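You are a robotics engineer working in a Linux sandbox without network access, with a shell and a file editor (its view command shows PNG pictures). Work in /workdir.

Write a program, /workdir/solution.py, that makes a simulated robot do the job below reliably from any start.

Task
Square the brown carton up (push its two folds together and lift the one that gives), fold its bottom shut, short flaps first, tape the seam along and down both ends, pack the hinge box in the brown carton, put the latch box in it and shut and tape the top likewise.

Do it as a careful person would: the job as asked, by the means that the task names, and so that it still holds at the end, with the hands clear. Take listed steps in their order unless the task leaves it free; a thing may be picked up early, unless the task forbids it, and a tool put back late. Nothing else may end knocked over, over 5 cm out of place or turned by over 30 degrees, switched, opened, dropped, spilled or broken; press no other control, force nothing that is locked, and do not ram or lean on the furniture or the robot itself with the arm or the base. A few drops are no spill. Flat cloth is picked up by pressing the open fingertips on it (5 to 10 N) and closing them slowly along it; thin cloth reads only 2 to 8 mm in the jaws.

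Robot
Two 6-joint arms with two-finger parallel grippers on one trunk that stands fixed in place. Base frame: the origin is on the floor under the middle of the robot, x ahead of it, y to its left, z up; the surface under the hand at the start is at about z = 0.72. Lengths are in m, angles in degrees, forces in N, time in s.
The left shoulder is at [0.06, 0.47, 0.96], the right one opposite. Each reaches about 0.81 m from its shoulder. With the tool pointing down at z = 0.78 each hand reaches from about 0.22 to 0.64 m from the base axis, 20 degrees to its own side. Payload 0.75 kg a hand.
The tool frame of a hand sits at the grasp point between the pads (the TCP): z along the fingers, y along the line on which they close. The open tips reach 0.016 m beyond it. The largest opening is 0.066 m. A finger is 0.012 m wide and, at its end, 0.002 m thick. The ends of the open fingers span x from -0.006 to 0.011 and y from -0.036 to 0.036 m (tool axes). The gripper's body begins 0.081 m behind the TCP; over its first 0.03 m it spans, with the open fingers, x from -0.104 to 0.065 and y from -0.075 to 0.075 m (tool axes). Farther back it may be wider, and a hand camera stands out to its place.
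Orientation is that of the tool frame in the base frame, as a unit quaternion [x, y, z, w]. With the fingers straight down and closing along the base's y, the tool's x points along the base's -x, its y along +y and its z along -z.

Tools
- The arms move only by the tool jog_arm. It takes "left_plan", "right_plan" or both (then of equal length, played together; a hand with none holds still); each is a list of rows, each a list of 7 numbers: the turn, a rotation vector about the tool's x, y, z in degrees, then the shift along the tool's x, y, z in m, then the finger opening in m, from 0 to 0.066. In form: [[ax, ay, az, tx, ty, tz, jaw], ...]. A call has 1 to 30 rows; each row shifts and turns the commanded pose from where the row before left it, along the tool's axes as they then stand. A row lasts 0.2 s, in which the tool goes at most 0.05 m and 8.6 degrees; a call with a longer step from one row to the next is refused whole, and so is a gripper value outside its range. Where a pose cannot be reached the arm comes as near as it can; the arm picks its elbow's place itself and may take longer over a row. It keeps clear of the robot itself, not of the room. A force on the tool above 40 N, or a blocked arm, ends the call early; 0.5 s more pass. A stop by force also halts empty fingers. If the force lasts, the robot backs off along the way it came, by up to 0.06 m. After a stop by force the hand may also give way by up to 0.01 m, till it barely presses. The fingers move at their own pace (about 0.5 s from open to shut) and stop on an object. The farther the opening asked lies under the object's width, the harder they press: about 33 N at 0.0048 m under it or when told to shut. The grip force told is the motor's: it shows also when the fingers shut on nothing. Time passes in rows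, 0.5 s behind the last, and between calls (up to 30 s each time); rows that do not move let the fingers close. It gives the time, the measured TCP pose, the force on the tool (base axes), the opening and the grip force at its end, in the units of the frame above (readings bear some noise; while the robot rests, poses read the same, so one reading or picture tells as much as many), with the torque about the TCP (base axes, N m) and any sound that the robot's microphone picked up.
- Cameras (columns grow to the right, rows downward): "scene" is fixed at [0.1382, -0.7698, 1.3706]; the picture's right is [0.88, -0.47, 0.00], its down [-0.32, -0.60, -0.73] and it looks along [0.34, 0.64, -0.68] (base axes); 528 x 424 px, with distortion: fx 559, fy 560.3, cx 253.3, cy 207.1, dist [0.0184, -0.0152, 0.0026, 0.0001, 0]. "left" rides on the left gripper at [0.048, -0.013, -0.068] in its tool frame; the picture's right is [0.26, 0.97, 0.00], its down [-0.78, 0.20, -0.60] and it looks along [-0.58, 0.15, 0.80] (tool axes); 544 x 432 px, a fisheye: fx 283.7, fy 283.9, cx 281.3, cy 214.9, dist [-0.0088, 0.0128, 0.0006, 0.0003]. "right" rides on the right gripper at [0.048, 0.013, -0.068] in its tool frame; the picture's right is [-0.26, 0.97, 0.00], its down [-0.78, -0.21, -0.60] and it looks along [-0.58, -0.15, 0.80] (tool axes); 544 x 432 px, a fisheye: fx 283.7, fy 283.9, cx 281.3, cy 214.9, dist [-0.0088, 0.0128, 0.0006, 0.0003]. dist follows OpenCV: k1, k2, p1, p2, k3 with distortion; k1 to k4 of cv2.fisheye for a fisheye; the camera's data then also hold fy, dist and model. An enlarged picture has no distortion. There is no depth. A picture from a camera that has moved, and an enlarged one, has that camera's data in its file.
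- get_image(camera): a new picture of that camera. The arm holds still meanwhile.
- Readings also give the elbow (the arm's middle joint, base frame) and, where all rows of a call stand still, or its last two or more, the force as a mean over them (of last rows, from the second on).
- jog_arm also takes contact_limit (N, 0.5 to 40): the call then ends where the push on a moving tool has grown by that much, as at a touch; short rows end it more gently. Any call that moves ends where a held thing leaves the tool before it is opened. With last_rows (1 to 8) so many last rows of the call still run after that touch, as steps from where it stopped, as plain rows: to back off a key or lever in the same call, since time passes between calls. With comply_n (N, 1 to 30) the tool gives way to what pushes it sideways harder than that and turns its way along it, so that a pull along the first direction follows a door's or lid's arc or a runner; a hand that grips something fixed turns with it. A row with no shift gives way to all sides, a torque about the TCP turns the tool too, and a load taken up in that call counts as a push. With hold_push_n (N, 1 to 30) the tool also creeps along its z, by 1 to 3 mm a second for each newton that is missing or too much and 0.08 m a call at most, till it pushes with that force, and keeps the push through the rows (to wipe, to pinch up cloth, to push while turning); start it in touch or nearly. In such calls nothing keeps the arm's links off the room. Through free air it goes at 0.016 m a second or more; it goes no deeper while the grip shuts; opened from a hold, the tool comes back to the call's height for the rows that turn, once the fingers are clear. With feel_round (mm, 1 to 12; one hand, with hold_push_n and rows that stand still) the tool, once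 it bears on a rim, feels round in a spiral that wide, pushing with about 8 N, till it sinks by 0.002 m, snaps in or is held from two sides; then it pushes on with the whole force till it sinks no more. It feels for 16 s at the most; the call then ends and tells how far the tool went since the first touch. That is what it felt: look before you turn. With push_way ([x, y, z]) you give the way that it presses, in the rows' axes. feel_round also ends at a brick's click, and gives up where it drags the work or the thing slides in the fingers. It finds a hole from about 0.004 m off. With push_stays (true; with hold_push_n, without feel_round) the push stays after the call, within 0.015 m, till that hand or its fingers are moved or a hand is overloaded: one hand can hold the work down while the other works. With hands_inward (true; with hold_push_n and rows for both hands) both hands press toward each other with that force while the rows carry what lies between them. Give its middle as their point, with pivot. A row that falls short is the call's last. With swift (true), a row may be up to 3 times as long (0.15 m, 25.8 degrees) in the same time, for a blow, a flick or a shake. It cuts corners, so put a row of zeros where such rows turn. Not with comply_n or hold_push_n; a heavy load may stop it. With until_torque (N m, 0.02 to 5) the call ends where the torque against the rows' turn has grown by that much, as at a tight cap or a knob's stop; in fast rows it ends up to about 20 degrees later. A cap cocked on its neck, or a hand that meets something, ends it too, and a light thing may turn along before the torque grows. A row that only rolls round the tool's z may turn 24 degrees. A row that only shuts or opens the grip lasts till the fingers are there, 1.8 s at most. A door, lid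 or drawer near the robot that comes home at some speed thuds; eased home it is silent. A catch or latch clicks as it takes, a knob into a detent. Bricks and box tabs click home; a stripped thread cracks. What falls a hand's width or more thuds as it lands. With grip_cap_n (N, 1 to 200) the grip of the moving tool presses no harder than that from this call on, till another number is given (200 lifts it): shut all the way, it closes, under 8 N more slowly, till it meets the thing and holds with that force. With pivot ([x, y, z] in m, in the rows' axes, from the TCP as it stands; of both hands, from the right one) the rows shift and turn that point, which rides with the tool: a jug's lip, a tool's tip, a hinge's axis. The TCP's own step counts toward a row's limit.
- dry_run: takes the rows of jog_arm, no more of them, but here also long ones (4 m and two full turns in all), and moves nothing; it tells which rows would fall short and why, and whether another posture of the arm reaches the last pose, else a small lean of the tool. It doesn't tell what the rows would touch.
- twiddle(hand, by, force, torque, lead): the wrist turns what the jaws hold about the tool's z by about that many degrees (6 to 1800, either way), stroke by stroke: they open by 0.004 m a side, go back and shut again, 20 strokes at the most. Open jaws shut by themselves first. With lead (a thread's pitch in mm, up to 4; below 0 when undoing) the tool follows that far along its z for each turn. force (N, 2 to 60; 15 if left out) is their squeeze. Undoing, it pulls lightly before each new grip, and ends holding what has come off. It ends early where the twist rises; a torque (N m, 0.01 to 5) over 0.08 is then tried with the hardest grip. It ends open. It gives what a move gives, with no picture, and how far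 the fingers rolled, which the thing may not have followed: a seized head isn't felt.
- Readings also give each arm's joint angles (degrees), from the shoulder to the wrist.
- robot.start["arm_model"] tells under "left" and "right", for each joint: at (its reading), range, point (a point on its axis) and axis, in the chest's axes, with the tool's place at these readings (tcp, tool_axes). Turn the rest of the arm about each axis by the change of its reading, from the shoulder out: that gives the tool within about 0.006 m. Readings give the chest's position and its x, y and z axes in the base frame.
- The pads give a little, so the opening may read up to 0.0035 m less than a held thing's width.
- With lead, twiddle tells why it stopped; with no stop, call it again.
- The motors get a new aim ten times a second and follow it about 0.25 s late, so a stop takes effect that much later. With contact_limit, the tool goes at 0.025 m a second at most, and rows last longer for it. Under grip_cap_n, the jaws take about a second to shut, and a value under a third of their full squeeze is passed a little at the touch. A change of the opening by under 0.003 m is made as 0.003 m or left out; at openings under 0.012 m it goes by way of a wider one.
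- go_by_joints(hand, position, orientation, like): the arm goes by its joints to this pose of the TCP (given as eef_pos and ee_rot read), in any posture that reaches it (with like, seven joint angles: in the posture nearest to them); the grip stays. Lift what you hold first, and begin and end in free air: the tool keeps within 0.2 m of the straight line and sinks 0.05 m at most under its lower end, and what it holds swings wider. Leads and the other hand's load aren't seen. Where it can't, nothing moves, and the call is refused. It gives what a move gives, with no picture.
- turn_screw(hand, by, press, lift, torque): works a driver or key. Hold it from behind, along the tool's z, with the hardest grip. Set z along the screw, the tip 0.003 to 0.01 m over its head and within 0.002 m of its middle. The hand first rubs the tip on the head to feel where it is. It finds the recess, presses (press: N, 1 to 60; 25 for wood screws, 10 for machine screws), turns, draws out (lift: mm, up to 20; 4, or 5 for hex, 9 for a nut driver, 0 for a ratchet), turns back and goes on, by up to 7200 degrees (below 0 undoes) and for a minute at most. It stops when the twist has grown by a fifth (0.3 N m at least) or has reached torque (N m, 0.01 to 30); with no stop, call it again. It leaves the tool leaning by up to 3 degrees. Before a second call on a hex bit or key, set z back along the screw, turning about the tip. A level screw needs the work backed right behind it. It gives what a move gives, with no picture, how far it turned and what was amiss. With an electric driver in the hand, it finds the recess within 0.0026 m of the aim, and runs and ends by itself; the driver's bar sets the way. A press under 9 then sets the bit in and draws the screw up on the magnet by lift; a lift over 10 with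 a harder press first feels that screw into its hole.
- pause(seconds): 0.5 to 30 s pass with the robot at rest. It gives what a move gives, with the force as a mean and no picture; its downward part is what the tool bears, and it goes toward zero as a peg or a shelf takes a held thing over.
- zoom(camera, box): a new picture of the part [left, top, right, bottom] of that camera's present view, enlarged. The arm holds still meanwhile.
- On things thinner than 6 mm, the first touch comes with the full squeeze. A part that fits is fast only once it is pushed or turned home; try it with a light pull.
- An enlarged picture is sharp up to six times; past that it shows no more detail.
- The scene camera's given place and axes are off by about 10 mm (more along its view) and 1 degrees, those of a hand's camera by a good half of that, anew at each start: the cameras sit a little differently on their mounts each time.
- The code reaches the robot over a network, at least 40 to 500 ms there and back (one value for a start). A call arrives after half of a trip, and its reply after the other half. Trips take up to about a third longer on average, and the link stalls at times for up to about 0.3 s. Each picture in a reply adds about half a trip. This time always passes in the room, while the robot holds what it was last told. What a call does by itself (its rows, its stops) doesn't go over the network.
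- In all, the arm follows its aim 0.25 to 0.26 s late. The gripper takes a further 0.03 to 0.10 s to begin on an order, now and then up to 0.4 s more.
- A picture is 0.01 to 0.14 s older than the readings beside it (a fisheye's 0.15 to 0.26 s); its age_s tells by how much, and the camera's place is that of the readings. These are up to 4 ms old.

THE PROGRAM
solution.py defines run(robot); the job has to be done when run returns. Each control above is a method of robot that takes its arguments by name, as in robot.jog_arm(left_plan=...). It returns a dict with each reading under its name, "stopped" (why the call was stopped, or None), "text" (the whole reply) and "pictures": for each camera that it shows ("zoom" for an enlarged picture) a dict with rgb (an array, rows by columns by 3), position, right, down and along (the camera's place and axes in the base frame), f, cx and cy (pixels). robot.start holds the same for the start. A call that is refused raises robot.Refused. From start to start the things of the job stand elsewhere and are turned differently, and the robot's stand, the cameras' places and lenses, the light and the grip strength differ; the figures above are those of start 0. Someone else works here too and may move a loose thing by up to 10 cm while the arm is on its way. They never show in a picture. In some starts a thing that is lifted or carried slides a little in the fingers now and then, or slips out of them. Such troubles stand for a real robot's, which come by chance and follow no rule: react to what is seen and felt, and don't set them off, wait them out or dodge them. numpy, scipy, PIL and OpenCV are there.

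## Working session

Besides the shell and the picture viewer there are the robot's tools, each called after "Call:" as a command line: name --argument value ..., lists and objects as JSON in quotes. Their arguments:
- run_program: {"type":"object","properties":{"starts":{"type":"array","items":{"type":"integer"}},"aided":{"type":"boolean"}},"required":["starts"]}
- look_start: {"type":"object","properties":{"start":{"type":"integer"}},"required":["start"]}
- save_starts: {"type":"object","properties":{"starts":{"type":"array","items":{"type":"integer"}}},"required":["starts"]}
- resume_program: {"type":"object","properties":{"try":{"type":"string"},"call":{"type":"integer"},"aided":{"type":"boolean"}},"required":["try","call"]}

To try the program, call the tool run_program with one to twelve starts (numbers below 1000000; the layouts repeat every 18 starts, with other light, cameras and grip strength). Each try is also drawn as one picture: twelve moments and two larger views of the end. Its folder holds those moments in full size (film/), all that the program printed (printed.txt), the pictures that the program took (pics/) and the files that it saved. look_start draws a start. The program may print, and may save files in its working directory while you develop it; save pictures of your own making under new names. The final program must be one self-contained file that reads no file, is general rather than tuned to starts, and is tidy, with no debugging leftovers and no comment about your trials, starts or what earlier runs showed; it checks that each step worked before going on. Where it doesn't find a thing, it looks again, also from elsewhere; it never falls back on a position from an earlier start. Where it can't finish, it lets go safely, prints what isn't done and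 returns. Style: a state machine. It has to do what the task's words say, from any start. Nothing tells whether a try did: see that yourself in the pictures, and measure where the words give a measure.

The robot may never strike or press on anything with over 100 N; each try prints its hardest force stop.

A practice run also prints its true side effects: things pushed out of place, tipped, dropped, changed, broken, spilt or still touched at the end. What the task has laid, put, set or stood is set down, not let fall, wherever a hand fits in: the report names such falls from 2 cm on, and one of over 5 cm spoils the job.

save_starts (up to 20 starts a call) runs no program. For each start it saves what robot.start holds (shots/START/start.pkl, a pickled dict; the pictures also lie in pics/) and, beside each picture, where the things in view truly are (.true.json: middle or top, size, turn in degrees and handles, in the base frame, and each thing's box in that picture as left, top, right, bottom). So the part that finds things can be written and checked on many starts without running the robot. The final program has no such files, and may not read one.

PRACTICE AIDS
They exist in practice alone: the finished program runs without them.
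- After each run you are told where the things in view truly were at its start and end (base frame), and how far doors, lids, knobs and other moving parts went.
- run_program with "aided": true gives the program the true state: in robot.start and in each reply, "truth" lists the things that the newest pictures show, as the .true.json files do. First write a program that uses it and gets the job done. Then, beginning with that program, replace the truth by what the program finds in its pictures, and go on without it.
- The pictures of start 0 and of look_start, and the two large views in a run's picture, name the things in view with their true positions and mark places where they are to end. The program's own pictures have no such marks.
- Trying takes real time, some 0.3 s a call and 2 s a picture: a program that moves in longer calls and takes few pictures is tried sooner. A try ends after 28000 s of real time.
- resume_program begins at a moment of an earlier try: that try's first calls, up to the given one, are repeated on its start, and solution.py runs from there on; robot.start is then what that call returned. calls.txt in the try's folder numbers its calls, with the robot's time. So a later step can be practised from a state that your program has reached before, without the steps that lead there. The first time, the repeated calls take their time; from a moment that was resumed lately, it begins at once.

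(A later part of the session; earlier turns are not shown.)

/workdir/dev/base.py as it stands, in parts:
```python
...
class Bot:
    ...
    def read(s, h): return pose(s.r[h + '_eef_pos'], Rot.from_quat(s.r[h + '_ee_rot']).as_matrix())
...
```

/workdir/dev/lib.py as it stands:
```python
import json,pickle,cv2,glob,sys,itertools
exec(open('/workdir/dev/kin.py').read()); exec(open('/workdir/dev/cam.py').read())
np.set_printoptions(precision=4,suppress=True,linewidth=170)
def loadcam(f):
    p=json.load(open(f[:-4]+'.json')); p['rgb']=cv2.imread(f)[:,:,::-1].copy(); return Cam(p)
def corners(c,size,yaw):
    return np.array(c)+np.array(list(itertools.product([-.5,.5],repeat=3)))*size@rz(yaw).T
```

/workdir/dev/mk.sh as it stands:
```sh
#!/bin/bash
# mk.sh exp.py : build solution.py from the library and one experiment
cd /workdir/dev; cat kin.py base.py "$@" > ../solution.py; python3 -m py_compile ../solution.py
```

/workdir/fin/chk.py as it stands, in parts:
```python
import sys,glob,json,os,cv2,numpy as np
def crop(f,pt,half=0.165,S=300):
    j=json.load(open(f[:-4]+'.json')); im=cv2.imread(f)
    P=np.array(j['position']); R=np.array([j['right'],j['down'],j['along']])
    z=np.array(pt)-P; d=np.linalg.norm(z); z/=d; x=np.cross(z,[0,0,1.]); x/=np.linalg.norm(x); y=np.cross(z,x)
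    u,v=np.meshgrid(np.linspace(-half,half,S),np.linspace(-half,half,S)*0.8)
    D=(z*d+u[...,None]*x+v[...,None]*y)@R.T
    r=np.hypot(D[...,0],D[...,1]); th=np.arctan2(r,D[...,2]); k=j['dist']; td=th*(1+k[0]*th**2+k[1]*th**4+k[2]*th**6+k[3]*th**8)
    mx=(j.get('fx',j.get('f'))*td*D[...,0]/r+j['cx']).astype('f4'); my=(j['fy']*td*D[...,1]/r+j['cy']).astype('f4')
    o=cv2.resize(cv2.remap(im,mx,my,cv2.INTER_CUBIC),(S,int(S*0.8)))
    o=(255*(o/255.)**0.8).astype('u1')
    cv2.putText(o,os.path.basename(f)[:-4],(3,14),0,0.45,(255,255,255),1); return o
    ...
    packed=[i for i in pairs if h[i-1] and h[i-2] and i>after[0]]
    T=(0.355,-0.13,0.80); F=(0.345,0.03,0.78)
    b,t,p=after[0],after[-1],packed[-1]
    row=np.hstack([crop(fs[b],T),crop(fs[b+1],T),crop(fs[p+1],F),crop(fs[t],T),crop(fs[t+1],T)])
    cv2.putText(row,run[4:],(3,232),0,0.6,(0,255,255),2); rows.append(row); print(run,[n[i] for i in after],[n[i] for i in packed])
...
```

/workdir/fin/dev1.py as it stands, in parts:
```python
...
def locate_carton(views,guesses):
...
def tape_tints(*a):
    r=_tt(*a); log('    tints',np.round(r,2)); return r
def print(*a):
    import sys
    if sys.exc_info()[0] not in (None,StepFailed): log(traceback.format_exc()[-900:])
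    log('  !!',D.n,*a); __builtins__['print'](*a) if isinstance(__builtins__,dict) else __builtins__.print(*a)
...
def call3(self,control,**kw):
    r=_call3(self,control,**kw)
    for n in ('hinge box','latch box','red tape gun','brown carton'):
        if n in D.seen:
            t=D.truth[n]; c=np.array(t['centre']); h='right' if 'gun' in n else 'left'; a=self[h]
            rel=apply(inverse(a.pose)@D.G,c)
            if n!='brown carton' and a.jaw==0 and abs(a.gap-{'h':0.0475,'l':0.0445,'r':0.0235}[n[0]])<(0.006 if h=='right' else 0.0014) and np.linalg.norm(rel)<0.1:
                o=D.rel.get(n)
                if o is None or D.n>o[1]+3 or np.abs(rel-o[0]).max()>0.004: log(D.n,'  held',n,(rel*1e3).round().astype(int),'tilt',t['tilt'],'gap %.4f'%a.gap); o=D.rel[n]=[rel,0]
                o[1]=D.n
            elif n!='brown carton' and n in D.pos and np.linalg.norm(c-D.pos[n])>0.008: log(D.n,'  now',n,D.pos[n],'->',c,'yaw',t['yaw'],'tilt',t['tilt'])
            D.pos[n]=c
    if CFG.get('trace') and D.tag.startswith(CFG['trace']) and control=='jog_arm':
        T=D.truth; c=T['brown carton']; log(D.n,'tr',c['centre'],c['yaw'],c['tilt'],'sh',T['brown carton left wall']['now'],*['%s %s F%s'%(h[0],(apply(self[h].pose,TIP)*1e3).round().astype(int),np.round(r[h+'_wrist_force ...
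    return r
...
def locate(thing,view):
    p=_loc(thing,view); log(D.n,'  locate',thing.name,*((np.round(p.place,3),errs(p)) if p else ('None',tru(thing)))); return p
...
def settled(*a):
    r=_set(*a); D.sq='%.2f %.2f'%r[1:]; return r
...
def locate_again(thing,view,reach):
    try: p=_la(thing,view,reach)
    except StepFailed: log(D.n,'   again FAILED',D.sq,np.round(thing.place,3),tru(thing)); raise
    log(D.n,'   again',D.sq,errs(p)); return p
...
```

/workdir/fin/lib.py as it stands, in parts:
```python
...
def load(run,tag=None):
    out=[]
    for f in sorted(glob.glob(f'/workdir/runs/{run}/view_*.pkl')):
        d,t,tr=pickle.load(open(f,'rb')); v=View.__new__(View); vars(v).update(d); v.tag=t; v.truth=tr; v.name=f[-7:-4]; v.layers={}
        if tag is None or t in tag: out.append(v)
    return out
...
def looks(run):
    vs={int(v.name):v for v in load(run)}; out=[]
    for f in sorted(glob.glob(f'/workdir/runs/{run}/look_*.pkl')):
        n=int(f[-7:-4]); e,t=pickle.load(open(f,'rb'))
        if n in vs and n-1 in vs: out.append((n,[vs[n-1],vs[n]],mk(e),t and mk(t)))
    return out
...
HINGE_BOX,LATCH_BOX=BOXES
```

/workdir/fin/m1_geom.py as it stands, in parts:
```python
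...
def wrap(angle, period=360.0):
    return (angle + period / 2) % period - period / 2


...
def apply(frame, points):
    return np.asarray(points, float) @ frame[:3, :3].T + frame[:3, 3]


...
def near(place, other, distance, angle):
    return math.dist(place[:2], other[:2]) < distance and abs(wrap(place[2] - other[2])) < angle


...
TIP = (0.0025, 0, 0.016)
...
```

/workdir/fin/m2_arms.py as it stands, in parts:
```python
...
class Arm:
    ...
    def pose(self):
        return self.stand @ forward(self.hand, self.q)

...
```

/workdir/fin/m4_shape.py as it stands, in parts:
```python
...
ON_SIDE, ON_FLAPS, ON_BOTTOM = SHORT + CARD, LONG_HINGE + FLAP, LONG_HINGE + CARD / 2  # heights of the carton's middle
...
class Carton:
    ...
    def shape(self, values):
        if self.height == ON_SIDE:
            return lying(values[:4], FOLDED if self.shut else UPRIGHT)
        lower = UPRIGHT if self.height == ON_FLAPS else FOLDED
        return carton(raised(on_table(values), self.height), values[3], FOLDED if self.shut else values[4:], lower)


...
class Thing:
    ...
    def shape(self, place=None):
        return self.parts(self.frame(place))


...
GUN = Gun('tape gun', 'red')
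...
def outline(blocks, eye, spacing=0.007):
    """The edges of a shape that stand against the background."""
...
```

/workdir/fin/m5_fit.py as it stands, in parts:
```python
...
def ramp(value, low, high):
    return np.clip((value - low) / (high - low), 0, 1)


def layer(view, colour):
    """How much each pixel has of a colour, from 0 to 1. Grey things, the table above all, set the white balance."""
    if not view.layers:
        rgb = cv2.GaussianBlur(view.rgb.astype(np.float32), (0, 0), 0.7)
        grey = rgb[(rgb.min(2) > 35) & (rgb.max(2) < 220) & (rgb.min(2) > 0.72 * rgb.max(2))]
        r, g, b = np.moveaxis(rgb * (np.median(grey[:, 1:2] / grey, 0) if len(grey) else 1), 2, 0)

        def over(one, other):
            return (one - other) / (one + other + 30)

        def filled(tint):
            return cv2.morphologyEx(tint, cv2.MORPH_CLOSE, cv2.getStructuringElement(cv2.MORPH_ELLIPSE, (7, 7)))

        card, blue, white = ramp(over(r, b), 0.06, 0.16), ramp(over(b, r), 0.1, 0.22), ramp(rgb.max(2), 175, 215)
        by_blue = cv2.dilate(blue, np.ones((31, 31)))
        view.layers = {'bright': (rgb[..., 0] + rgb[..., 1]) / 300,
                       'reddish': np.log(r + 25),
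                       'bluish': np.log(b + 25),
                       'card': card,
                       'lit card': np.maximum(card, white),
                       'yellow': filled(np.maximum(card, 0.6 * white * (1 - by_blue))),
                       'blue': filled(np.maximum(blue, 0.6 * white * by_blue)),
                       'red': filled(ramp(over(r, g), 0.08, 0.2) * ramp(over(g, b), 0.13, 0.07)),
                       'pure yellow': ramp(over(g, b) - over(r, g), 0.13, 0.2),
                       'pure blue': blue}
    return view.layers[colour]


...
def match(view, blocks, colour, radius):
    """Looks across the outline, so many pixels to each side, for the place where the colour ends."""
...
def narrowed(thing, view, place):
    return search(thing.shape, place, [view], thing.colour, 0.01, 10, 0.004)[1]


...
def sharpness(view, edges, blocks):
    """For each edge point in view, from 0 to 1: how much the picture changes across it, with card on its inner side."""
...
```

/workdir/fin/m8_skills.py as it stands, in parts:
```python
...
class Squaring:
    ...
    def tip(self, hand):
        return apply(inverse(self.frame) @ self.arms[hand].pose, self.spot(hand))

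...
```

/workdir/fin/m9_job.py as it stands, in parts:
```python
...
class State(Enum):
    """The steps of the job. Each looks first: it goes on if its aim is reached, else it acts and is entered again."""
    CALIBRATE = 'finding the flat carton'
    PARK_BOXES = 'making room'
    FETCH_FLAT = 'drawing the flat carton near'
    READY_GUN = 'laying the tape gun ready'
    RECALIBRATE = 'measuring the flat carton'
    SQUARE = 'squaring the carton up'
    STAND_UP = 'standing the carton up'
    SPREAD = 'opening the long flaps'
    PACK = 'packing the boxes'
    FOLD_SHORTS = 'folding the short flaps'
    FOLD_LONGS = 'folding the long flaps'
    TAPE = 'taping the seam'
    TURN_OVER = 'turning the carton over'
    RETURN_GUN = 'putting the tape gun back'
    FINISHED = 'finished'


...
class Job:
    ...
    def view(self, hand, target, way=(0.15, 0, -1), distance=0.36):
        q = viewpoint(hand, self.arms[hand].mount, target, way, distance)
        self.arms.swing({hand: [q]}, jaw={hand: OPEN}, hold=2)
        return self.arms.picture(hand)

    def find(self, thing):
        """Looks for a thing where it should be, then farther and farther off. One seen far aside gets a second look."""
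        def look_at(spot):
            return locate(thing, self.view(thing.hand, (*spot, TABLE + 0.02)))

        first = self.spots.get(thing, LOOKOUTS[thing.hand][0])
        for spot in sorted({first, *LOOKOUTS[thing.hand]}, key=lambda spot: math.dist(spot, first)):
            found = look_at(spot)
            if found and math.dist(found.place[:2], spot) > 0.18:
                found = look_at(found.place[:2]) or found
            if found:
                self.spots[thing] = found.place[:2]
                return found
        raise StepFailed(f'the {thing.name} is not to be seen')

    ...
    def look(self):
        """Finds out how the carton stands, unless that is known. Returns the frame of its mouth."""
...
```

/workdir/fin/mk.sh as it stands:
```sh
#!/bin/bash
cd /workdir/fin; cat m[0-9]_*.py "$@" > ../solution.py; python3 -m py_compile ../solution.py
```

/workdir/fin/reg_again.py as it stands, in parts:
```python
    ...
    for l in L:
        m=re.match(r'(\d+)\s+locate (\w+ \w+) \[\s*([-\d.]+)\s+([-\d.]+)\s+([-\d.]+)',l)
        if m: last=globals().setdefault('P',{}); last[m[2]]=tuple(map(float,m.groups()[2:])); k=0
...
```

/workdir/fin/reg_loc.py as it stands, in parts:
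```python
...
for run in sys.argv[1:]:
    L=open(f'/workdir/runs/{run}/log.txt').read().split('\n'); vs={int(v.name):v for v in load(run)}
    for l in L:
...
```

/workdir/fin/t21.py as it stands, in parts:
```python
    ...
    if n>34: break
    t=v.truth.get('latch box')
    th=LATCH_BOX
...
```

```bash
cd /workdir/fin; export OMP_NUM_THREADS=1; cat > /tmp/e.py <<'E'
p='/workdir/fin/m5_fit.py'; s=open(p).read()
old=s[s.index('def layer(view, colour):'):s.index('        def over(one, other):')]
new='''def balanced(rgb):
    """A picture with its colour cast undone. Its darker half is mostly grey, being the fingers and the table."""
    shades = rgb[(rgb.min(2) > 20) & (rgb.max(2) < 220)][::7]
    grey = shades[shades[:, 1] <= np.median(shades[:, 1])]
    for _ in range(3):
        gains = np.median(grey[:, 1:2] / grey, 0)
        grey = shades[(shades * gains).min(1) > 0.72 * (shades * gains).max(1)]
    return rgb * gains


def layer(view, colour):
    """How much each pixel has of a colour, from 0 to 1."""
    if not view.layers:
        rgb = cv2.GaussianBlur(view.rgb.astype(np.float32), (0, 0), 0.7)
        r, g, b = np.moveaxis(balanced(rgb), 2, 0)

'''
open(p,'w').write(s.replace(old,new))
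E
python3 /tmp/e.py; cat > t27.py <<'E'
from lib import *
np.set_printoptions(precision=2)
def est(f,cast=(1,1,1)):
    rgb=cv2.GaussianBlur(np.clip(cv2.imread(f)[:,:,::-1].astype('f4')*np.array(cast,'f4'),0,255),(0,0),0.7)
    grey=rgb[(rgb.min(2) > 35) & (rgb.max(2) < 220) & (rgb.min(2) > 0.72 * rgb.max(2))][::5]
    return np.median(grey[:,1:2]/grey,0)[::2]*np.array(cast)[::2],(balanced(rgb)[200,270]/rgb[200,270])[::2]*np.array(cast)[::2]
for run in sorted(glob.glob('/workdir/runs/09[78]_*'))[1::2]:
    s=run[-3:]
    for h in ('left','right'):
        fs=sorted(glob.glob(f'{run}/pics/*_{h}.png'))
        E=np.array([est(f) for f in fs]); m=np.median(E[:,1],0)
        W=[np.abs(np.array([est(f,c)[1] for f in fs[::2]])-E[::2,1]).max().round(2) for c in ((0.7,1,1.25),(1.3,1,0.75))]
        s+=f' | {h[0]} new {m} ptp {np.ptp(E[:,1],axis=0)} vs old {np.abs(E[:,1]-E[:,0]).max():.3f} casts {np.array(W)}'
    print(s,flush=True)
E
python3 t27.py
```

```text
111 | l new [0.98 1.03] ptp [0.05 0.04] vs old 0.018 casts [0.01 0.01] | r new [1.07 1.01] ptp [0.03 0.06] vs old 0.018 casts [0.23 0.01]
113 | l new [1.21 0.93] ptp [0.03 0.02] vs old 0.014 casts [0.01 0.  ] | r new [1.04 1.03] ptp [0.03 0.03] vs old 0.017 casts [0.01 0.  ]
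115 | l new [1.05 1.  ] ptp [0.04 0.05] vs old 0.008 casts [0.01 0.01] | r new [1.02 1.02] ptp [0.03 0.06] vs old 0.024 casts [0.   0.01]
117 | l new [1.05 1.  ] ptp [0.04 0.04] vs old 0.005 casts [0.01 0.01] | r new [1.   1.05] ptp [0.02 0.05] vs old 0.017 casts [0.01 0.01]
119 | l new [1.04 1.  ] ptp [0.03 0.05] vs old 0.010 casts [0.01 0.01] | r new [1.02 1.  ] ptp [0.03 0.06] vs old 0.022 casts [0.01 0.01]
121 | l new [0.99 0.99] ptp [0.03 0.03] vs old 0.007 casts [0.01 0.01] | r new [1.   1.01] ptp [0.04 0.05] vs old 0.026 casts [0.01 0.01]
123 | l new [0.98 1.02] ptp [0.03 0.03] vs old 0.005 casts [0.01 0.01] | r new [1.01 1.02] ptp [0.02 0.05] vs old 0.014 casts [0.01 0.  ]
125 | l new [0.98 0.99] ptp [0.02 0.03] vs old 0.003 casts [0.01 0.01] | r new [1.03 0.96] ptp [0.05 0.04] vs old 0.028 casts [0.01 0.01]
127 | l new [1.05 1.02] ptp [0.04 0.04] vs old 0.017 casts [0.01 0.01] | r new [1.04 1.03] ptp [0.03 0.06] vs old 0.015 casts [0.01 0.01]
129 | l new [1.07 0.97] ptp [0.03 0.02] vs old 0.005 casts [0.01 0.  ] | r new [1.28 0.86] ptp [0.05 0.03] vs old 0.285 casts [0.01 0.  ]
numpy/_core/fromnumeric.py:3860: RuntimeWarning: Mean of empty slice.
  return _methods._mean(a, axis=axis, dtype=dtype,
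numpy/_core/_methods.py:136: RuntimeWarning: invalid value encountered in divide
  ret = um.true_divide(
```

```bash
cd /workdir/fin; export OMP_NUM_THREADS=1; cat > reg_cast.py <<'E'
from lib import *
import re,os
N={'hinge box':HINGE_BOX,'latch box':LATCH_BOX,'tape gun':GUN}
CASTS={'none':(1,1,1),'cyan':(0.74,1,1.2),'warm':(1.28,1,0.78),'green':(0.85,1,0.85),'magenta':(1.18,1,1.18)}
if os.environ.get('CAP'):
    _b=balanced
    def balanced(rgb):
        o=_b(rgb); k=np.unravel_index(rgb.min(2).argmax(),rgb.shape[:2]); return np.minimum(o,255*(o[k]/rgb[k]).min())
def recast(v,c):
    if not hasattr(v,'raw'):
        v.raw=v.rgb.astype('f4'); g=cv2.GaussianBlur(v.raw,(0,0),0.7); b=balanced(g); m=(g.min(2)>40)&(g.max(2)<120); v.gain=np.median(b[m]/g[m],0)
        v.over=1+0.35*ramp(v.raw.min(2),235,255)[...,None]
    v.rgb=v.raw.astype('u1') if c=='none' else np.clip(v.raw*v.over*v.gain*np.array(CASTS[c],'f4'),0,255).astype('u1'); v.layers={}
for run in sys.argv[2:]:
    L=open(f'/workdir/runs/{run}/log.txt').read().split('\n'); vs={int(v.name):v for v in load(run)}; LK=looks(run)
    for c in sys.argv[1].split(','):
        bad=[]; Q=[]; T=[]; P={}; k=0; A=[]
        for l in L:
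            m=re.match(r'(\d+)\s+locate (\w+ \w+) \[\s*([-\d.]+)\s+([-\d.]+)\s+([-\d.]+)',l)
            if m:
                P[m[2]]=p=tuple(map(float,m.groups()[2:])); k=0; v=vs[int(m[1])]; recast(v,c); f=locate(N[m[2]],v); v.layers={}
                if not f or math.dist(f.place[:2],p[:2])>0.003 or abs(wrap(f.place[2]-p[2],180))>2.5 or f.tipped!=('tipped True' in l): bad.append(('loc',m[1],m[2],f and (np.round(np.subtract(f.place,p),3),f.tipped)))
            m=re.match(r'(\d+)\s+again (?!F)',l)
            if m:
                v=vs[int(m[1])]; recast(v,c); tip=apply(v.tool,TIP); n=min(P,key=lambda n:math.dist(P[n][:2],tip[:2])); th=replace(N[n],place=P[n],tipped=n=='tape gun' and v.truth['red tape gun']['tilt']>90)
                try:
                    f=locate_again(th,v,0.02 if k==0 else 0.008); A.append(settled(f,v,f.place,5)[2])
                    if math.dist(f.place[:2],th.place[:2])>0.005: bad.append(('again',m[1],n,np.round(np.subtract(f.place,th.place),3)))
                except StepFailed: bad.append(('again FAILED',m[1],n))
                k+=1; v.layers={}
        for n,views,e,t in LK:
            if t is None or t.shut!=e.shut or t.height!=e.height or not near(t.place,e.place,0.03,10) or abs(t.shear-e.shear)>20: continue
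            for v in views: recast(v,c)
            f=locate_carton(views,[e])
            if not f: bad.append(('carton None',n))
            else:
                d=f.values-t.values; d[3]=abs(f.shear-90)-abs(t.shear-90)
                if f.shut or f.height==ON_SIDE: d[4:]=0
                if abs(d[:2]).max()>0.004 or abs(d[2])>2.5 or np.nanmax(abs(d[3:]))>12: bad.append(('carton',n,d.round(3)))
                b=f.shape(f.values); Q.append(np.concatenate([sharpness(v,outline(b,v.pose[:3,3]),b) for v in views]).mean())
                if f.shut and f.height!=ON_SIDE and views[0].tag.startswith('TAPE'): T.append(round(float(min(tape_tints(views,f.mouth))),2))
            for v in views: v.layers={}
        print(run,c,'q min %.2f of %d'%(min(Q),len(Q)),'again min %.2f'%min(A),'tints',T,*bad,flush=True)
E
(python3 reg_cast.py none,cyan,warm,green,magenta 089_start18 089_start21 089_start31 > /tmp/r1.txt 2>&1 &  python3 reg_cast.py none,cyan,warm,green,magenta 089_start22 089_start45 092_start108 > /tmp/r2.txt 2>&1; wait); cut -c1-400 /tmp/r1.txt /tmp/r2.txt
```

```text
089_start18 none q min 0.95 of 17 again min 1.00 tints [0.51, 0.49]
089_start18 cyan q min 0.94 of 17 again min 1.00 tints [0.51, 0.5]
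089_start18 warm q min 0.91 of 17 again min 1.00 tints [0.51, 0.49] ('loc', '319', 'latch box', None)
089_start18 green q min 0.95 of 17 again min 1.00 tints [0.52, 0.5]
089_start18 magenta q min 0.93 of 17 again min 1.00 tints [0.51, 0.49]
089_start21 none q min 0.96 of 16 again min 1.00 tints [0.51, 0.49]
089_start21 cyan q min 0.95 of 16 again min 1.00 tints [0.52, 0.5]
089_start21 warm q min 0.95 of 16 again min 0.86 tints [0.52, 0.49]
089_start21 green q min 0.96 of 16 again min 1.00 tints [0.52, 0.5]
089_start21 magenta q min 0.93 of 16 again min 0.99 tints [0.52, 0.49]
089_start31 none q min 0.94 of 16 again min 0.99 tints [0.56, 0.56]
089_start31 cyan q min 0.94 of 16 again min 0.99 tints [0.56, 0.57]
089_start31 warm q min 0.93 of 16 again min 0.99 tints [0.56, 0.56]
089_start31 green q min 0.95 of 16 again min 0.99 tints [0.56, 0.56]
089_start31 magenta q min 0.93 of 16 again min 0.99 tints [0.56, 0.56]
089_start22 none q min 0.92 of 16 again min 0.90 tints [0.4, 0.4]
089_start22 cyan q min 0.91 of 16 again min 0.90 tints [0.39, 0.37]
089_start22 warm q min 0.92 of 16 again min 0.81 tints [0.39, 0.39]
089_start22 green q min 0.92 of 16 again min 0.88 tints [0.4, 0.4]
089_start22 magenta q min 0.90 of 16 again min 0.90 tints [0.4, 0.37]
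089_start45 none q min 0.93 of 16 again min 0.99 tints [0.46, 0.43]
089_start45 cyan q min 0.93 of 16 again min 0.98 tints [0.46, 0.44]
089_start45 warm q min 0.91 of 16 again min 0.62 tints [0.46, 0.43] ('again FAILED', '34', 'latch box') ('again FAILED', '51', 'latch box')
089_start45 green q min 0.95 of 16 again min 0.99 tints [0.46, 0.44]
089_start45 magenta q min 0.90 of 16 again min 0.62 tints [0.45, 0.43]
092_start108 none q min 0.93 of 16 again min 1.00 tints [0.4, 0.39]
092_start108 cyan q min 0.93 of 16 again min 1.00 tints [0.32, 0.39]
092_start108 warm q min 0.91 of 16 again min 0.82 tints [0.52, 0.39] ('loc', '28', 'latch box', None) ('loc', '49', 'latch box', None)
092_start108 green q min 0.94 of 16 again min 1.00 tints [0.41, 0.4]
092_start108 magenta q min 0.91 of 16 again min 1.00 tints [0.33, 0.39]
```

```bash
cd /workdir/fin; export OMP_NUM_THREADS=1; export CAP=1; (python3 reg_cast.py none,cyan,warm,green,magenta 089_start18 089_start21 089_start31 > /tmp/r1.txt 2>&1 &  python3 reg_cast.py none,cyan,warm,green,magenta 089_start22 089_start45 092_start108 > /tmp/r2.txt 2>&1; wait); cut -c1-400 /tmp/r1.txt /tmp/r2.txt
```

```text
089_start18 none q min 0.95 of 17 again min 1.00 tints [0.51, 0.49]
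089_start18 cyan q min 0.94 of 17 again min 1.00 tints [0.51, 0.5]
089_start18 warm q min 0.91 of 17 again min 1.00 tints [0.51, 0.49] ('loc', '319', 'latch box', None)
089_start18 green q min 0.95 of 17 again min 1.00 tints [0.52, 0.5]
089_start18 magenta q min 0.93 of 17 again min 1.00 tints [0.51, 0.49]
089_start21 none q min 0.96 of 16 again min 1.00 tints [0.51, 0.49]
089_start21 cyan q min 0.95 of 16 again min 1.00 tints [0.52, 0.5]
089_start21 warm q min 0.95 of 16 again min 0.86 tints [0.52, 0.49]
089_start21 green q min 0.96 of 16 again min 1.00 tints [0.52, 0.5]
089_start21 magenta q min 0.93 of 16 again min 0.99 tints [0.52, 0.49]
089_start31 none q min 0.94 of 16 again min 0.99 tints [0.56, 0.56]
089_start31 cyan q min 0.94 of 16 again min 0.99 tints [0.56, 0.57]
089_start31 warm q min 0.93 of 16 again min 0.99 tints [0.56, 0.56]
089_start31 green q min 0.95 of 16 again min 0.99 tints [0.56, 0.56]
089_start31 magenta q min 0.93 of 16 again min 0.99 tints [0.56, 0.56]
089_start22 none q min 0.92 of 16 again min 0.90 tints [0.4, 0.4]
089_start22 cyan q min 0.91 of 16 again min 0.90 tints [0.39, 0.37]
089_start22 warm q min 0.92 of 16 again min 0.81 tints [0.39, 0.39]
089_start22 green q min 0.92 of 16 again min 0.88 tints [0.4, 0.4]
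089_start22 magenta q min 0.90 of 16 again min 0.90 tints [0.4, 0.37]
089_start45 none q min 0.93 of 16 again min 0.99 tints [0.46, 0.43]
089_start45 cyan q min 0.93 of 16 again min 0.98 tints [0.46, 0.44]
089_start45 warm q min 0.91 of 16 again min 0.62 tints [0.46, 0.43] ('again FAILED', '34', 'latch box') ('again FAILED', '51', 'latch box')
089_start45 green q min 0.95 of 16 again min 0.99 tints [0.46, 0.44]
089_start45 magenta q min 0.90 of 16 again min 0.62 tints [0.45, 0.43]
092_start108 none q min 0.93 of 16 again min 1.00 tints [0.4, 0.39]
092_start108 cyan q min 0.93 of 16 again min 1.00 tints [0.32, 0.39]
092_start108 warm q min 0.91 of 16 again min 0.82 tints [0.52, 0.39] ('loc', '28', 'latch box', None) ('loc', '49', 'latch box', None)
092_start108 green q min 0.94 of 16 again min 1.00 tints [0.41, 0.4]
092_start108 magenta q min 0.91 of 16 again min 1.00 tints [0.33, 0.39]
```

```bash
cd /workdir/fin; export OMP_NUM_THREADS=1; cat > /tmp/e.py <<'E'
p='/workdir/fin/m5_fit.py'; s=open(p).read()
old='''    return rgb * gains
'''
new='''    return np.minimum(rgb * gains, 255 * gains.min())  # what is overexposed stays white
'''
assert s.count(old)==1; open(p,'w').write(s.replace(old,new))
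E
python3 /tmp/e.py; (python3 reg_cast.py none,cyan,warm,green,magenta 089_start18 089_start21 089_start31 > /tmp/r1.txt 2>&1 &  python3 reg_cast.py none,cyan,warm,green,magenta 089_start22 089_start45 092_start108 > /tmp/r2.txt 2>&1; wait); cut -c1-400 /tmp/r1.txt /tmp/r2.txt
```

```text
089_start18 none q min 0.95 of 17 again min 1.00 tints [0.51, 0.49]
089_start18 cyan q min 0.92 of 17 again min 1.00 tints [0.51, 0.49]
089_start18 warm q min 0.91 of 17 again min 1.00 tints [0.51, 0.49]
089_start18 green q min 0.95 of 17 again min 1.00 tints [0.52, 0.5]
089_start18 magenta q min 0.93 of 17 again min 1.00 tints [0.51, 0.49]
089_start21 none q min 0.96 of 16 again min 1.00 tints [0.51, 0.49]
089_start21 cyan q min 0.93 of 16 again min 0.99 tints [0.52, 0.49]
089_start21 warm q min 0.91 of 16 again min 1.00 tints [0.52, 0.49]
089_start21 green q min 0.96 of 16 again min 1.00 tints [0.52, 0.5]
089_start21 magenta q min 0.93 of 16 again min 0.99 tints [0.52, 0.49]
089_start31 none q min 0.94 of 16 again min 0.99 tints [0.56, 0.56]
089_start31 cyan q min 0.92 of 16 again min 0.99 tints [0.56, 0.57]
089_start31 warm q min 0.90 of 16 again min 0.99 tints [0.56, 0.56]
089_start31 green q min 0.95 of 16 again min 0.99 tints [0.56, 0.56]
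089_start31 magenta q min 0.93 of 16 again min 0.99 tints [0.56, 0.56]
089_start22 none q min 0.92 of 16 again min 0.90 tints [0.4, 0.4]
089_start22 cyan q min 0.90 of 16 again min 0.86 tints [0.39, 0.37]
089_start22 warm q min 0.89 of 16 again min 0.86 tints [0.39, 0.37]
089_start22 green q min 0.92 of 16 again min 0.88 tints [0.4, 0.4]
089_start22 magenta q min 0.90 of 16 again min 0.90 tints [0.4, 0.37]
089_start45 none q min 0.92 of 16 again min 0.99 tints [0.45, 0.43]
089_start45 cyan q min 0.90 of 16 again min 0.69 tints [0.45, 0.43]
089_start45 warm q min 0.90 of 16 again min 0.68 tints [0.44, 0.42] ('again FAILED', '34', 'latch box')
089_start45 green q min 0.94 of 16 again min 0.99 tints [0.46, 0.43]
089_start45 magenta q min 0.90 of 16 again min 0.62 tints [0.45, 0.43]
092_start108 none q min 0.92 of 16 again min 1.00 tints [0.4, 0.39]
092_start108 cyan q min 0.90 of 16 again min 1.00 tints [0.32, 0.39]
092_start108 warm q min 0.89 of 16 again min 0.86 tints [0.25, 0.35]
092_start108 green q min 0.92 of 16 again min 1.00 tints [0.41, 0.4]
092_start108 magenta q min 0.91 of 16 again min 1.00 tints [0.33, 0.39]
```

```bash
cd /workdir/fin; export OMP_NUM_THREADS=1; cat > t28.py <<'E'
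import sys; sys.argv=['x','none']
exec(open('reg_cast.py').read())
vs={int(v.name):v for v in load('089_start45')}; rows=[]
for n in (34,51):
    v=vs[n]; row=[]
    for c in ('none','warm'):
        recast(v,c); g=lambda a: np.dstack([(a*255).astype('u1')]*3)
        row+=[cv2.resize(x,(380,302)) for x in (v.rgb[:,:,::-1],g(layer(v,'yellow')))]
    rows.append(np.hstack(row))
cv2.imwrite('/tmp/a.png',np.vstack(rows))
E
python3 t28.py
```

```text
(no output)
```

View /tmp/a.png

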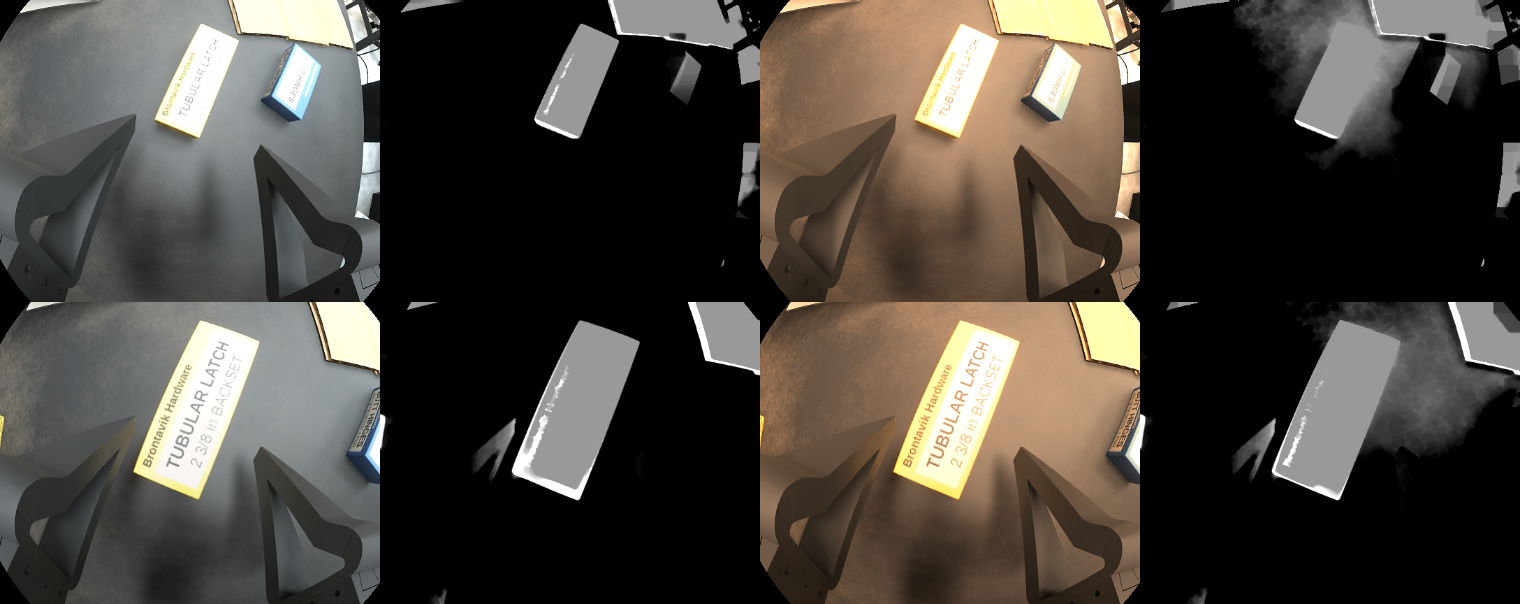

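```bash
cd /workdir/fin; export OMP_NUM_THREADS=1; cat > /tmp/e.py <<'E'
p='/workdir/fin/m5_fit.py'; s=open(p).read()
old='ramp(rgb.max(2), 175, 215)'
new='ramp(rgb[..., 1], 175, 215)'
assert s.count(old)==1; open(p,'w').write(s.replace(old,new))
E
python3 /tmp/e.py; awk 'length>120' m5_fit.py; (python3 reg_cast.py none,cyan,warm,green,magenta 089_start45 089_start21 089_start35 088_start12 > /tmp/r1.txt 2>&1 &  python3 reg_cast.py none,cyan,warm,green,magenta 089_start22 092_start108 089_start24 > /tmp/r2.txt 2>&1; wait); cut -c1-400 /tmp/r1.txt /tmp/r2.txt
```

```text
Still running in the background as job /tmp/bash_jobs.1000/229d5e6e1c98 (pid 24769).
```

```bash
cat /tmp/bash_jobs.1000/229d5e6e1c98/stdout /tmp/bash_jobs.1000/229d5e6e1c98/stderr
```

```text
089_start45 none q min 0.92 of 16 again min 0.99 tints [0.45, 0.43]
089_start45 cyan q min 0.90 of 16 again min 0.98 tints [0.45, 0.43]
089_start45 warm q min 0.90 of 16 again min 0.98 tints [0.44, 0.42]
089_start45 green q min 0.94 of 16 again min 0.99 tints [0.46, 0.43]
089_start45 magenta q min 0.90 of 16 again min 0.99 tints [0.45, 0.43]
089_start21 none q min 0.96 of 16 again min 1.00 tints [0.51, 0.49]
089_start21 cyan q min 0.93 of 16 again min 0.99 tints [0.52, 0.49]
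089_start21 warm q min 0.92 of 16 again min 1.00 tints [0.52, 0.49]
089_start21 green q min 0.96 of 16 again min 1.00 tints [0.52, 0.5]
089_start21 magenta q min 0.94 of 16 again min 0.99 tints [0.52, 0.49]
089_start35 none q min 0.95 of 17 again min 0.95 tints [0.03, 0.51, 0.51] ('loc', '34', 'latch box', (array([-0.,  0.,  0.]), True))
089_start35 cyan q min 0.90 of 17 again min 0.95 tints [0.03, 0.52, 0.51] ('loc', '34', 'latch box', (array([-0.   ,  0.   , -0.039]), True))
089_start35 warm q min 0.88 of 17 again min 0.95 tints [0.03, 0.51, 0.51] ('loc', '34', 'latch box', (array([-0.   ,  0.   , -0.027]), True))
089_start35 green q min 0.96 of 17 again min 0.93 tints [0.03, 0.51, 0.51] ('loc', '34', 'latch box', (array([-0.   ,  0.   ,  0.022]), True))
089_start35 magenta q min 0.91 of 17 again min 0.98 tints [0.03, 0.51, 0.51] ('loc', '34', 'latch box', (array([-0.   ,  0.   ,  0.016]), True))
088_start12 none q min 0.94 of 20 again min 0.98 tints [0.46, 0.44] ('loc', '30', 'latch box', None)
088_start12 cyan q min 0.90 of 20 again min 0.92 tints [0.41, 0.43] ('loc', '26', 'hinge box', None) ('loc', '30', 'latch box', None)
088_start12 warm q min 0.90 of 20 again min 0.88 tints [0.36, 0.4] ('loc', '30', 'latch box', None)
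088_start12 green q min 0.94 of 20 again min 0.95 tints [0.46, 0.44] ('loc', '30', 'latch box', None)
088_start12 magenta q min 0.91 of 20 again min 0.92 tints [0.43, 0.44] ('loc', '30', 'latch box', None)
089_start22 none q min 0.92 of 16 again min 0.90 tints [0.4, 0.4]
089_start22 cyan q min 0.90 of 16 again min 0.86 tints [0.39, 0.37]
089_start22 warm q min 0.88 of 16 again min 0.88 tints [0.39, 0.37]
089_start22 green q min 0.92 of 16 again min 0.88 tints [0.4, 0.4]
089_start22 magenta q min 0.90 of 16 again min 0.90 tints [0.4, 0.37]
092_start108 none q min 0.92 of 16 again min 1.00 tints [0.4, 0.39]
092_start108 cyan q min 0.90 of 16 again min 1.00 tints [0.32, 0.39]
092_start108 warm q min 0.89 of 16 again min 1.00 tints [0.25, 0.35]
092_start108 green q min 0.92 of 16 again min 1.00 tints [0.41, 0.4]
092_start108 magenta q min 0.90 of 16 again min 1.00 tints [0.33, 0.39]
089_start24 none q min 0.92 of 37 again min 0.90 tints [0.37, 0.35, 0.36, 0.36, 0.34, 0.36, 0.35, 0.36, 0.37, 0.34, 0.36, 0.36, 0.36, 0.35, 0.36, 0.36, 0.36, 0.35, 0.35, 0.35, 0.35, 0.35, 0.35]
089_start24 cyan q min 0.89 of 37 again min 0.86 tints [0.3, 0.34, 0.32, 0.32, 0.33, 0.33, 0.32, 0.36, 0.33, 0.33, 0.36, 0.26, 0.35, 0.35, 0.33, 0.36, 0.34, 0.35, 0.31, 0.33, 0.35, 0.35, 0.32]
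089_start24 warm q min 0.89 of 37 again min 0.86 tints [0.24, 0.32, 0.26, 0.26, 0.3, 0.27, 0.26, 0.33, 0.27, 0.32, 0.31, 0.2, 0.35, 0.3, 0.27, 0.32, 0.29, 0.33, 0.25, 0.3, 0.31, 0.31, 0.27]
089_start24 green q min 0.92 of 37 again min 0.88 tints [0.38, 0.35, 0.37, 0.36, 0.35, 0.36, 0.36, 0.36, 0.37, 0.35, 0.36, 0.42, 0.36, 0.36, 0.36, 0.36, 0.36, 0.36, 0.36, 0.36, 0.35, 0.35, 0.35]
089_start24 magenta q min 0.89 of 37 again min 0.86 tints [0.31, 0.34, 0.33, 0.33, 0.34, 0.34, 0.34, 0.36, 0.35, 0.34, 0.37, 0.28, 0.35, 0.36, 0.33, 0.36, 0.34, 0.35, 0.32, 0.33, 0.35, 0.35, 0.33]
```

```bash
cd /workdir/fin; export OMP_NUM_THREADS=1; grep -E "^(34|3[5-9]) " ../runs/089_start35/log.txt | cut -c1-160; grep -E "^(26|30) " ../runs/088_start12/log.txt | cut -c1-160; cat > t29.py <<'E'
import sys; sys.argv=['x','none']
exec(open('reg_cast.py').read())
rows=[]
for run,n,th in (('089_start35',34,LATCH_BOX),('088_start12',30,LATCH_BOX),('088_start12',26,HINGE_BOX)):
    v={int(v.name):v for v in load(run)}[n]; t=v.truth[th.name]; row=[]; print(run,n,t['centre'],t['yaw'],t['tilt'])
    for c in ('none','cyan'):
        recast(v,c); g=lambda a: np.dstack([(a*255).astype('u1')]*3)
        for tip in (False,True):
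            st=replace(th,tipped=tip); f,iv,oe=settled(st,v,narrowed(st,v,(*t['centre'][:2],t['yaw'])),3); print('  ',c,tip,np.round(f.place,3),round(iv,2),round(oe,2))
        row+=[cv2.resize(x,(380,302)) for x in (v.rgb[:,:,::-1],g(layer(v,th.colour)))]
    rows.append(np.hstack(row))
cv2.imwrite('/tmp/a.png',np.vstack(rows))
E
python3 t29.py
```

```text
34   locate latch box [ 0.569  0.332 -9.532] err 0.2 4.6 -0.2
36    again 1.00 0.60 err 3.9 7.9 -0.0 !! true [ 0.568  0.328 -9.304] z 0.737 tilt 0 tipped True
39    again FAILED 0.88 0.54 [ 0.572  0.336 -9.306] true [ 0.568  0.328 -9.304] z 0.737 tilt 0
26   locate hinge box [ 0.375  0.106 67.259] err -1.4 1.1 0.7
30   locate latch box [  0.194  -0.146 -90.214] err -141.2 -111.0 -77.8 !! true [  0.335  -0.035 -12.424] z 0.737 tilt 0 tipped False
089_start35 34 [0.561, 0.331, 0.737] -9.0 0
   none False [  0.57    0.334 -10.101] 1.0 0.58
   none True [ 0.569  0.332 -9.79 ] 1.0 0.88
   cyan False [  0.57    0.334 -10.859] 1.0 0.62
   cyan True [ 0.569  0.332 -9.774] 1.0 0.88
088_start12 30 [0.337, -0.033, 0.737] -12.0 0
   none False [  0.334  -0.033 -11.997] 0.33 1.0
   none True [  0.332  -0.034 -14.036] 0.33 0.88
   cyan False [  0.334  -0.033 -12.061] 0.33 1.0
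   cyan True [  0.332  -0.034 -14.147] 0.33 0.88
088_start12 26 [0.377, 0.107, 0.734] -113.0 0
   none False [   0.374    0.106 -112.811] 1.0 1.0
   none True [   0.382    0.103 -113.038] 1.0 0.48
   cyan False [   0.375    0.106 -111.901] 1.0 0.64
   cyan True [   0.382    0.103 -111.803] 1.0 0.48
```

View /tmp/a.png

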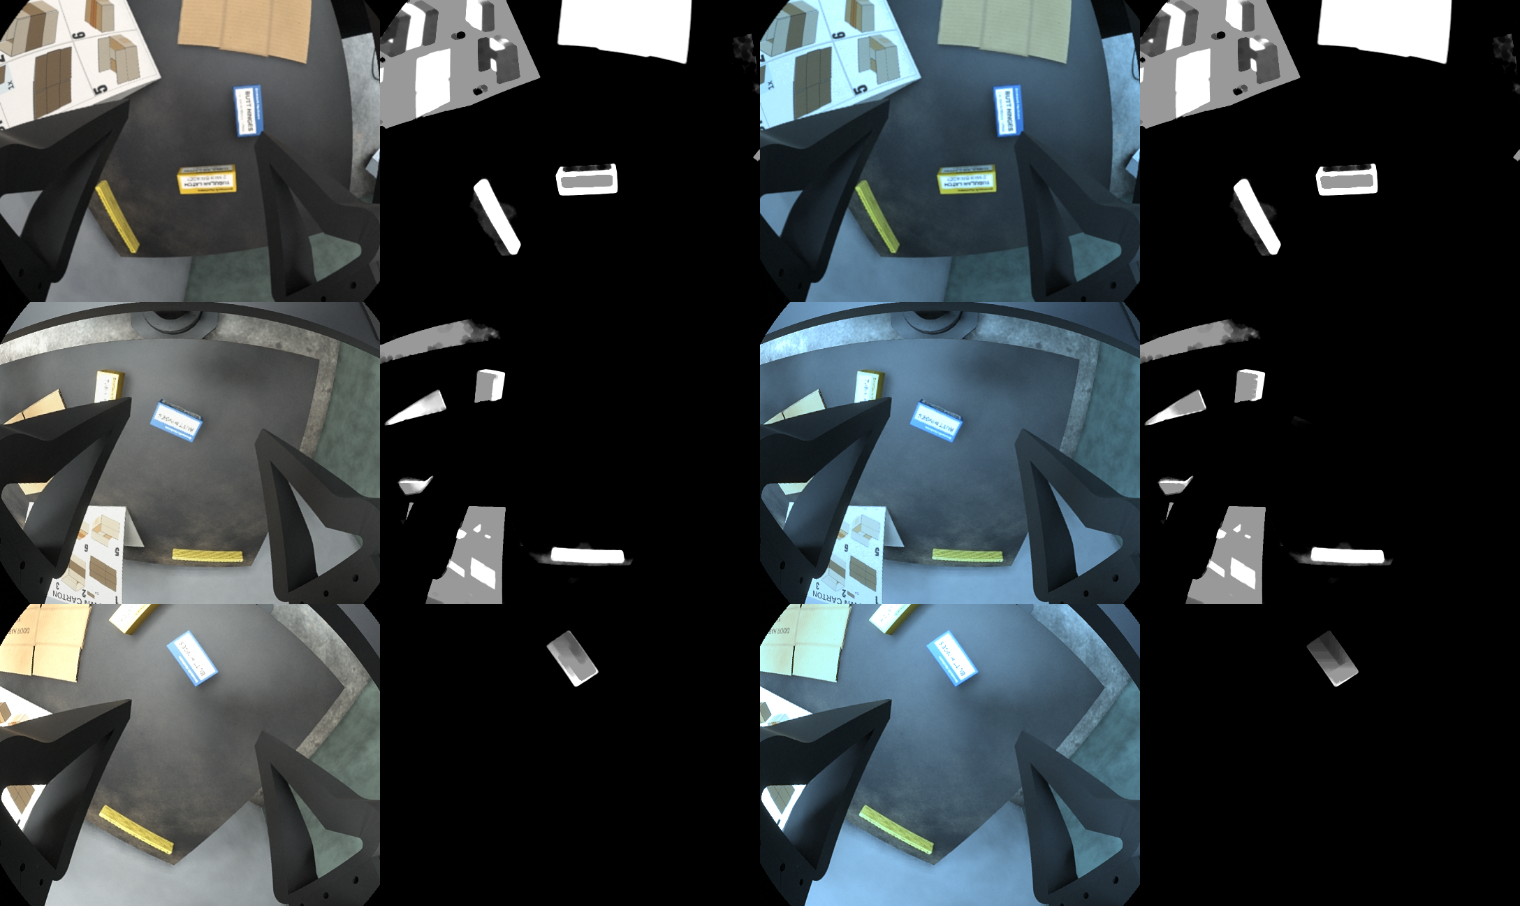

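```bash
cd /workdir/fin; export OMP_NUM_THREADS=1; cat > /tmp/e.py <<'E'
p='/workdir/fin/m9_job.py'; s=open(p).read()
for old,new in (('''        """Looks for a thing where it should be, then farther and farther off. One seen far aside gets a second look."""
''','''        """Looks for a thing where it should be, then farther and farther off. A doubtful find gets a second look."""
'''),('if found and math.dist(found.place[:2], spot) > 0.18:','if found and (found.tipped or math.dist(found.place[:2], spot) > 0.18):')):
    assert s.count(old)==1; s=s.replace(old,new)
open(p,'w').write(s)
E
python3 /tmp/e.py; ./mk.sh; python3 lint.py | tail -2; sed -i 's/^    T=(0.355,-0.13,0.80); F=(0.345,0.03,0.78)/    T=(0.355,-0.13,0.785); F=(0.345,0.03,0.78)/; s/def crop(f,pt,half=0.165,S=300)/def crop(f,pt,half=0.2,S=250)/; s/crop(fs\[p+1\],F),crop(fs\[t\],T)/crop(fs[packed[-2]+1],F,0.15),crop(fs[p+1],F,0.15),crop(fs[t],T)/; s/(3,232)/(3,192)/' chk.py; python3 chk.py /tmp/c1.png 098_start12{0,1,2,3,4,5,6,7,8}
```

```text
lines 1934 longest [119, 119, 119, 120, 120, 120, 120, 120] over 120: 0
[]
098_start120 [327, 551] [380, 432, 457]
098_start121 [324, 506] [385, 410]
098_start122 [310, 492] [371, 397]
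098_start123 [307, 492] [369, 395]
098_start124 [393, 576] [454, 480]
098_start125 [313, 496] [374, 399]
098_start126 [305, 487] [367, 392]
098_start127 [318, 500] [379, 404]
098_start128 [312, 498, 562] [373, 399]
```

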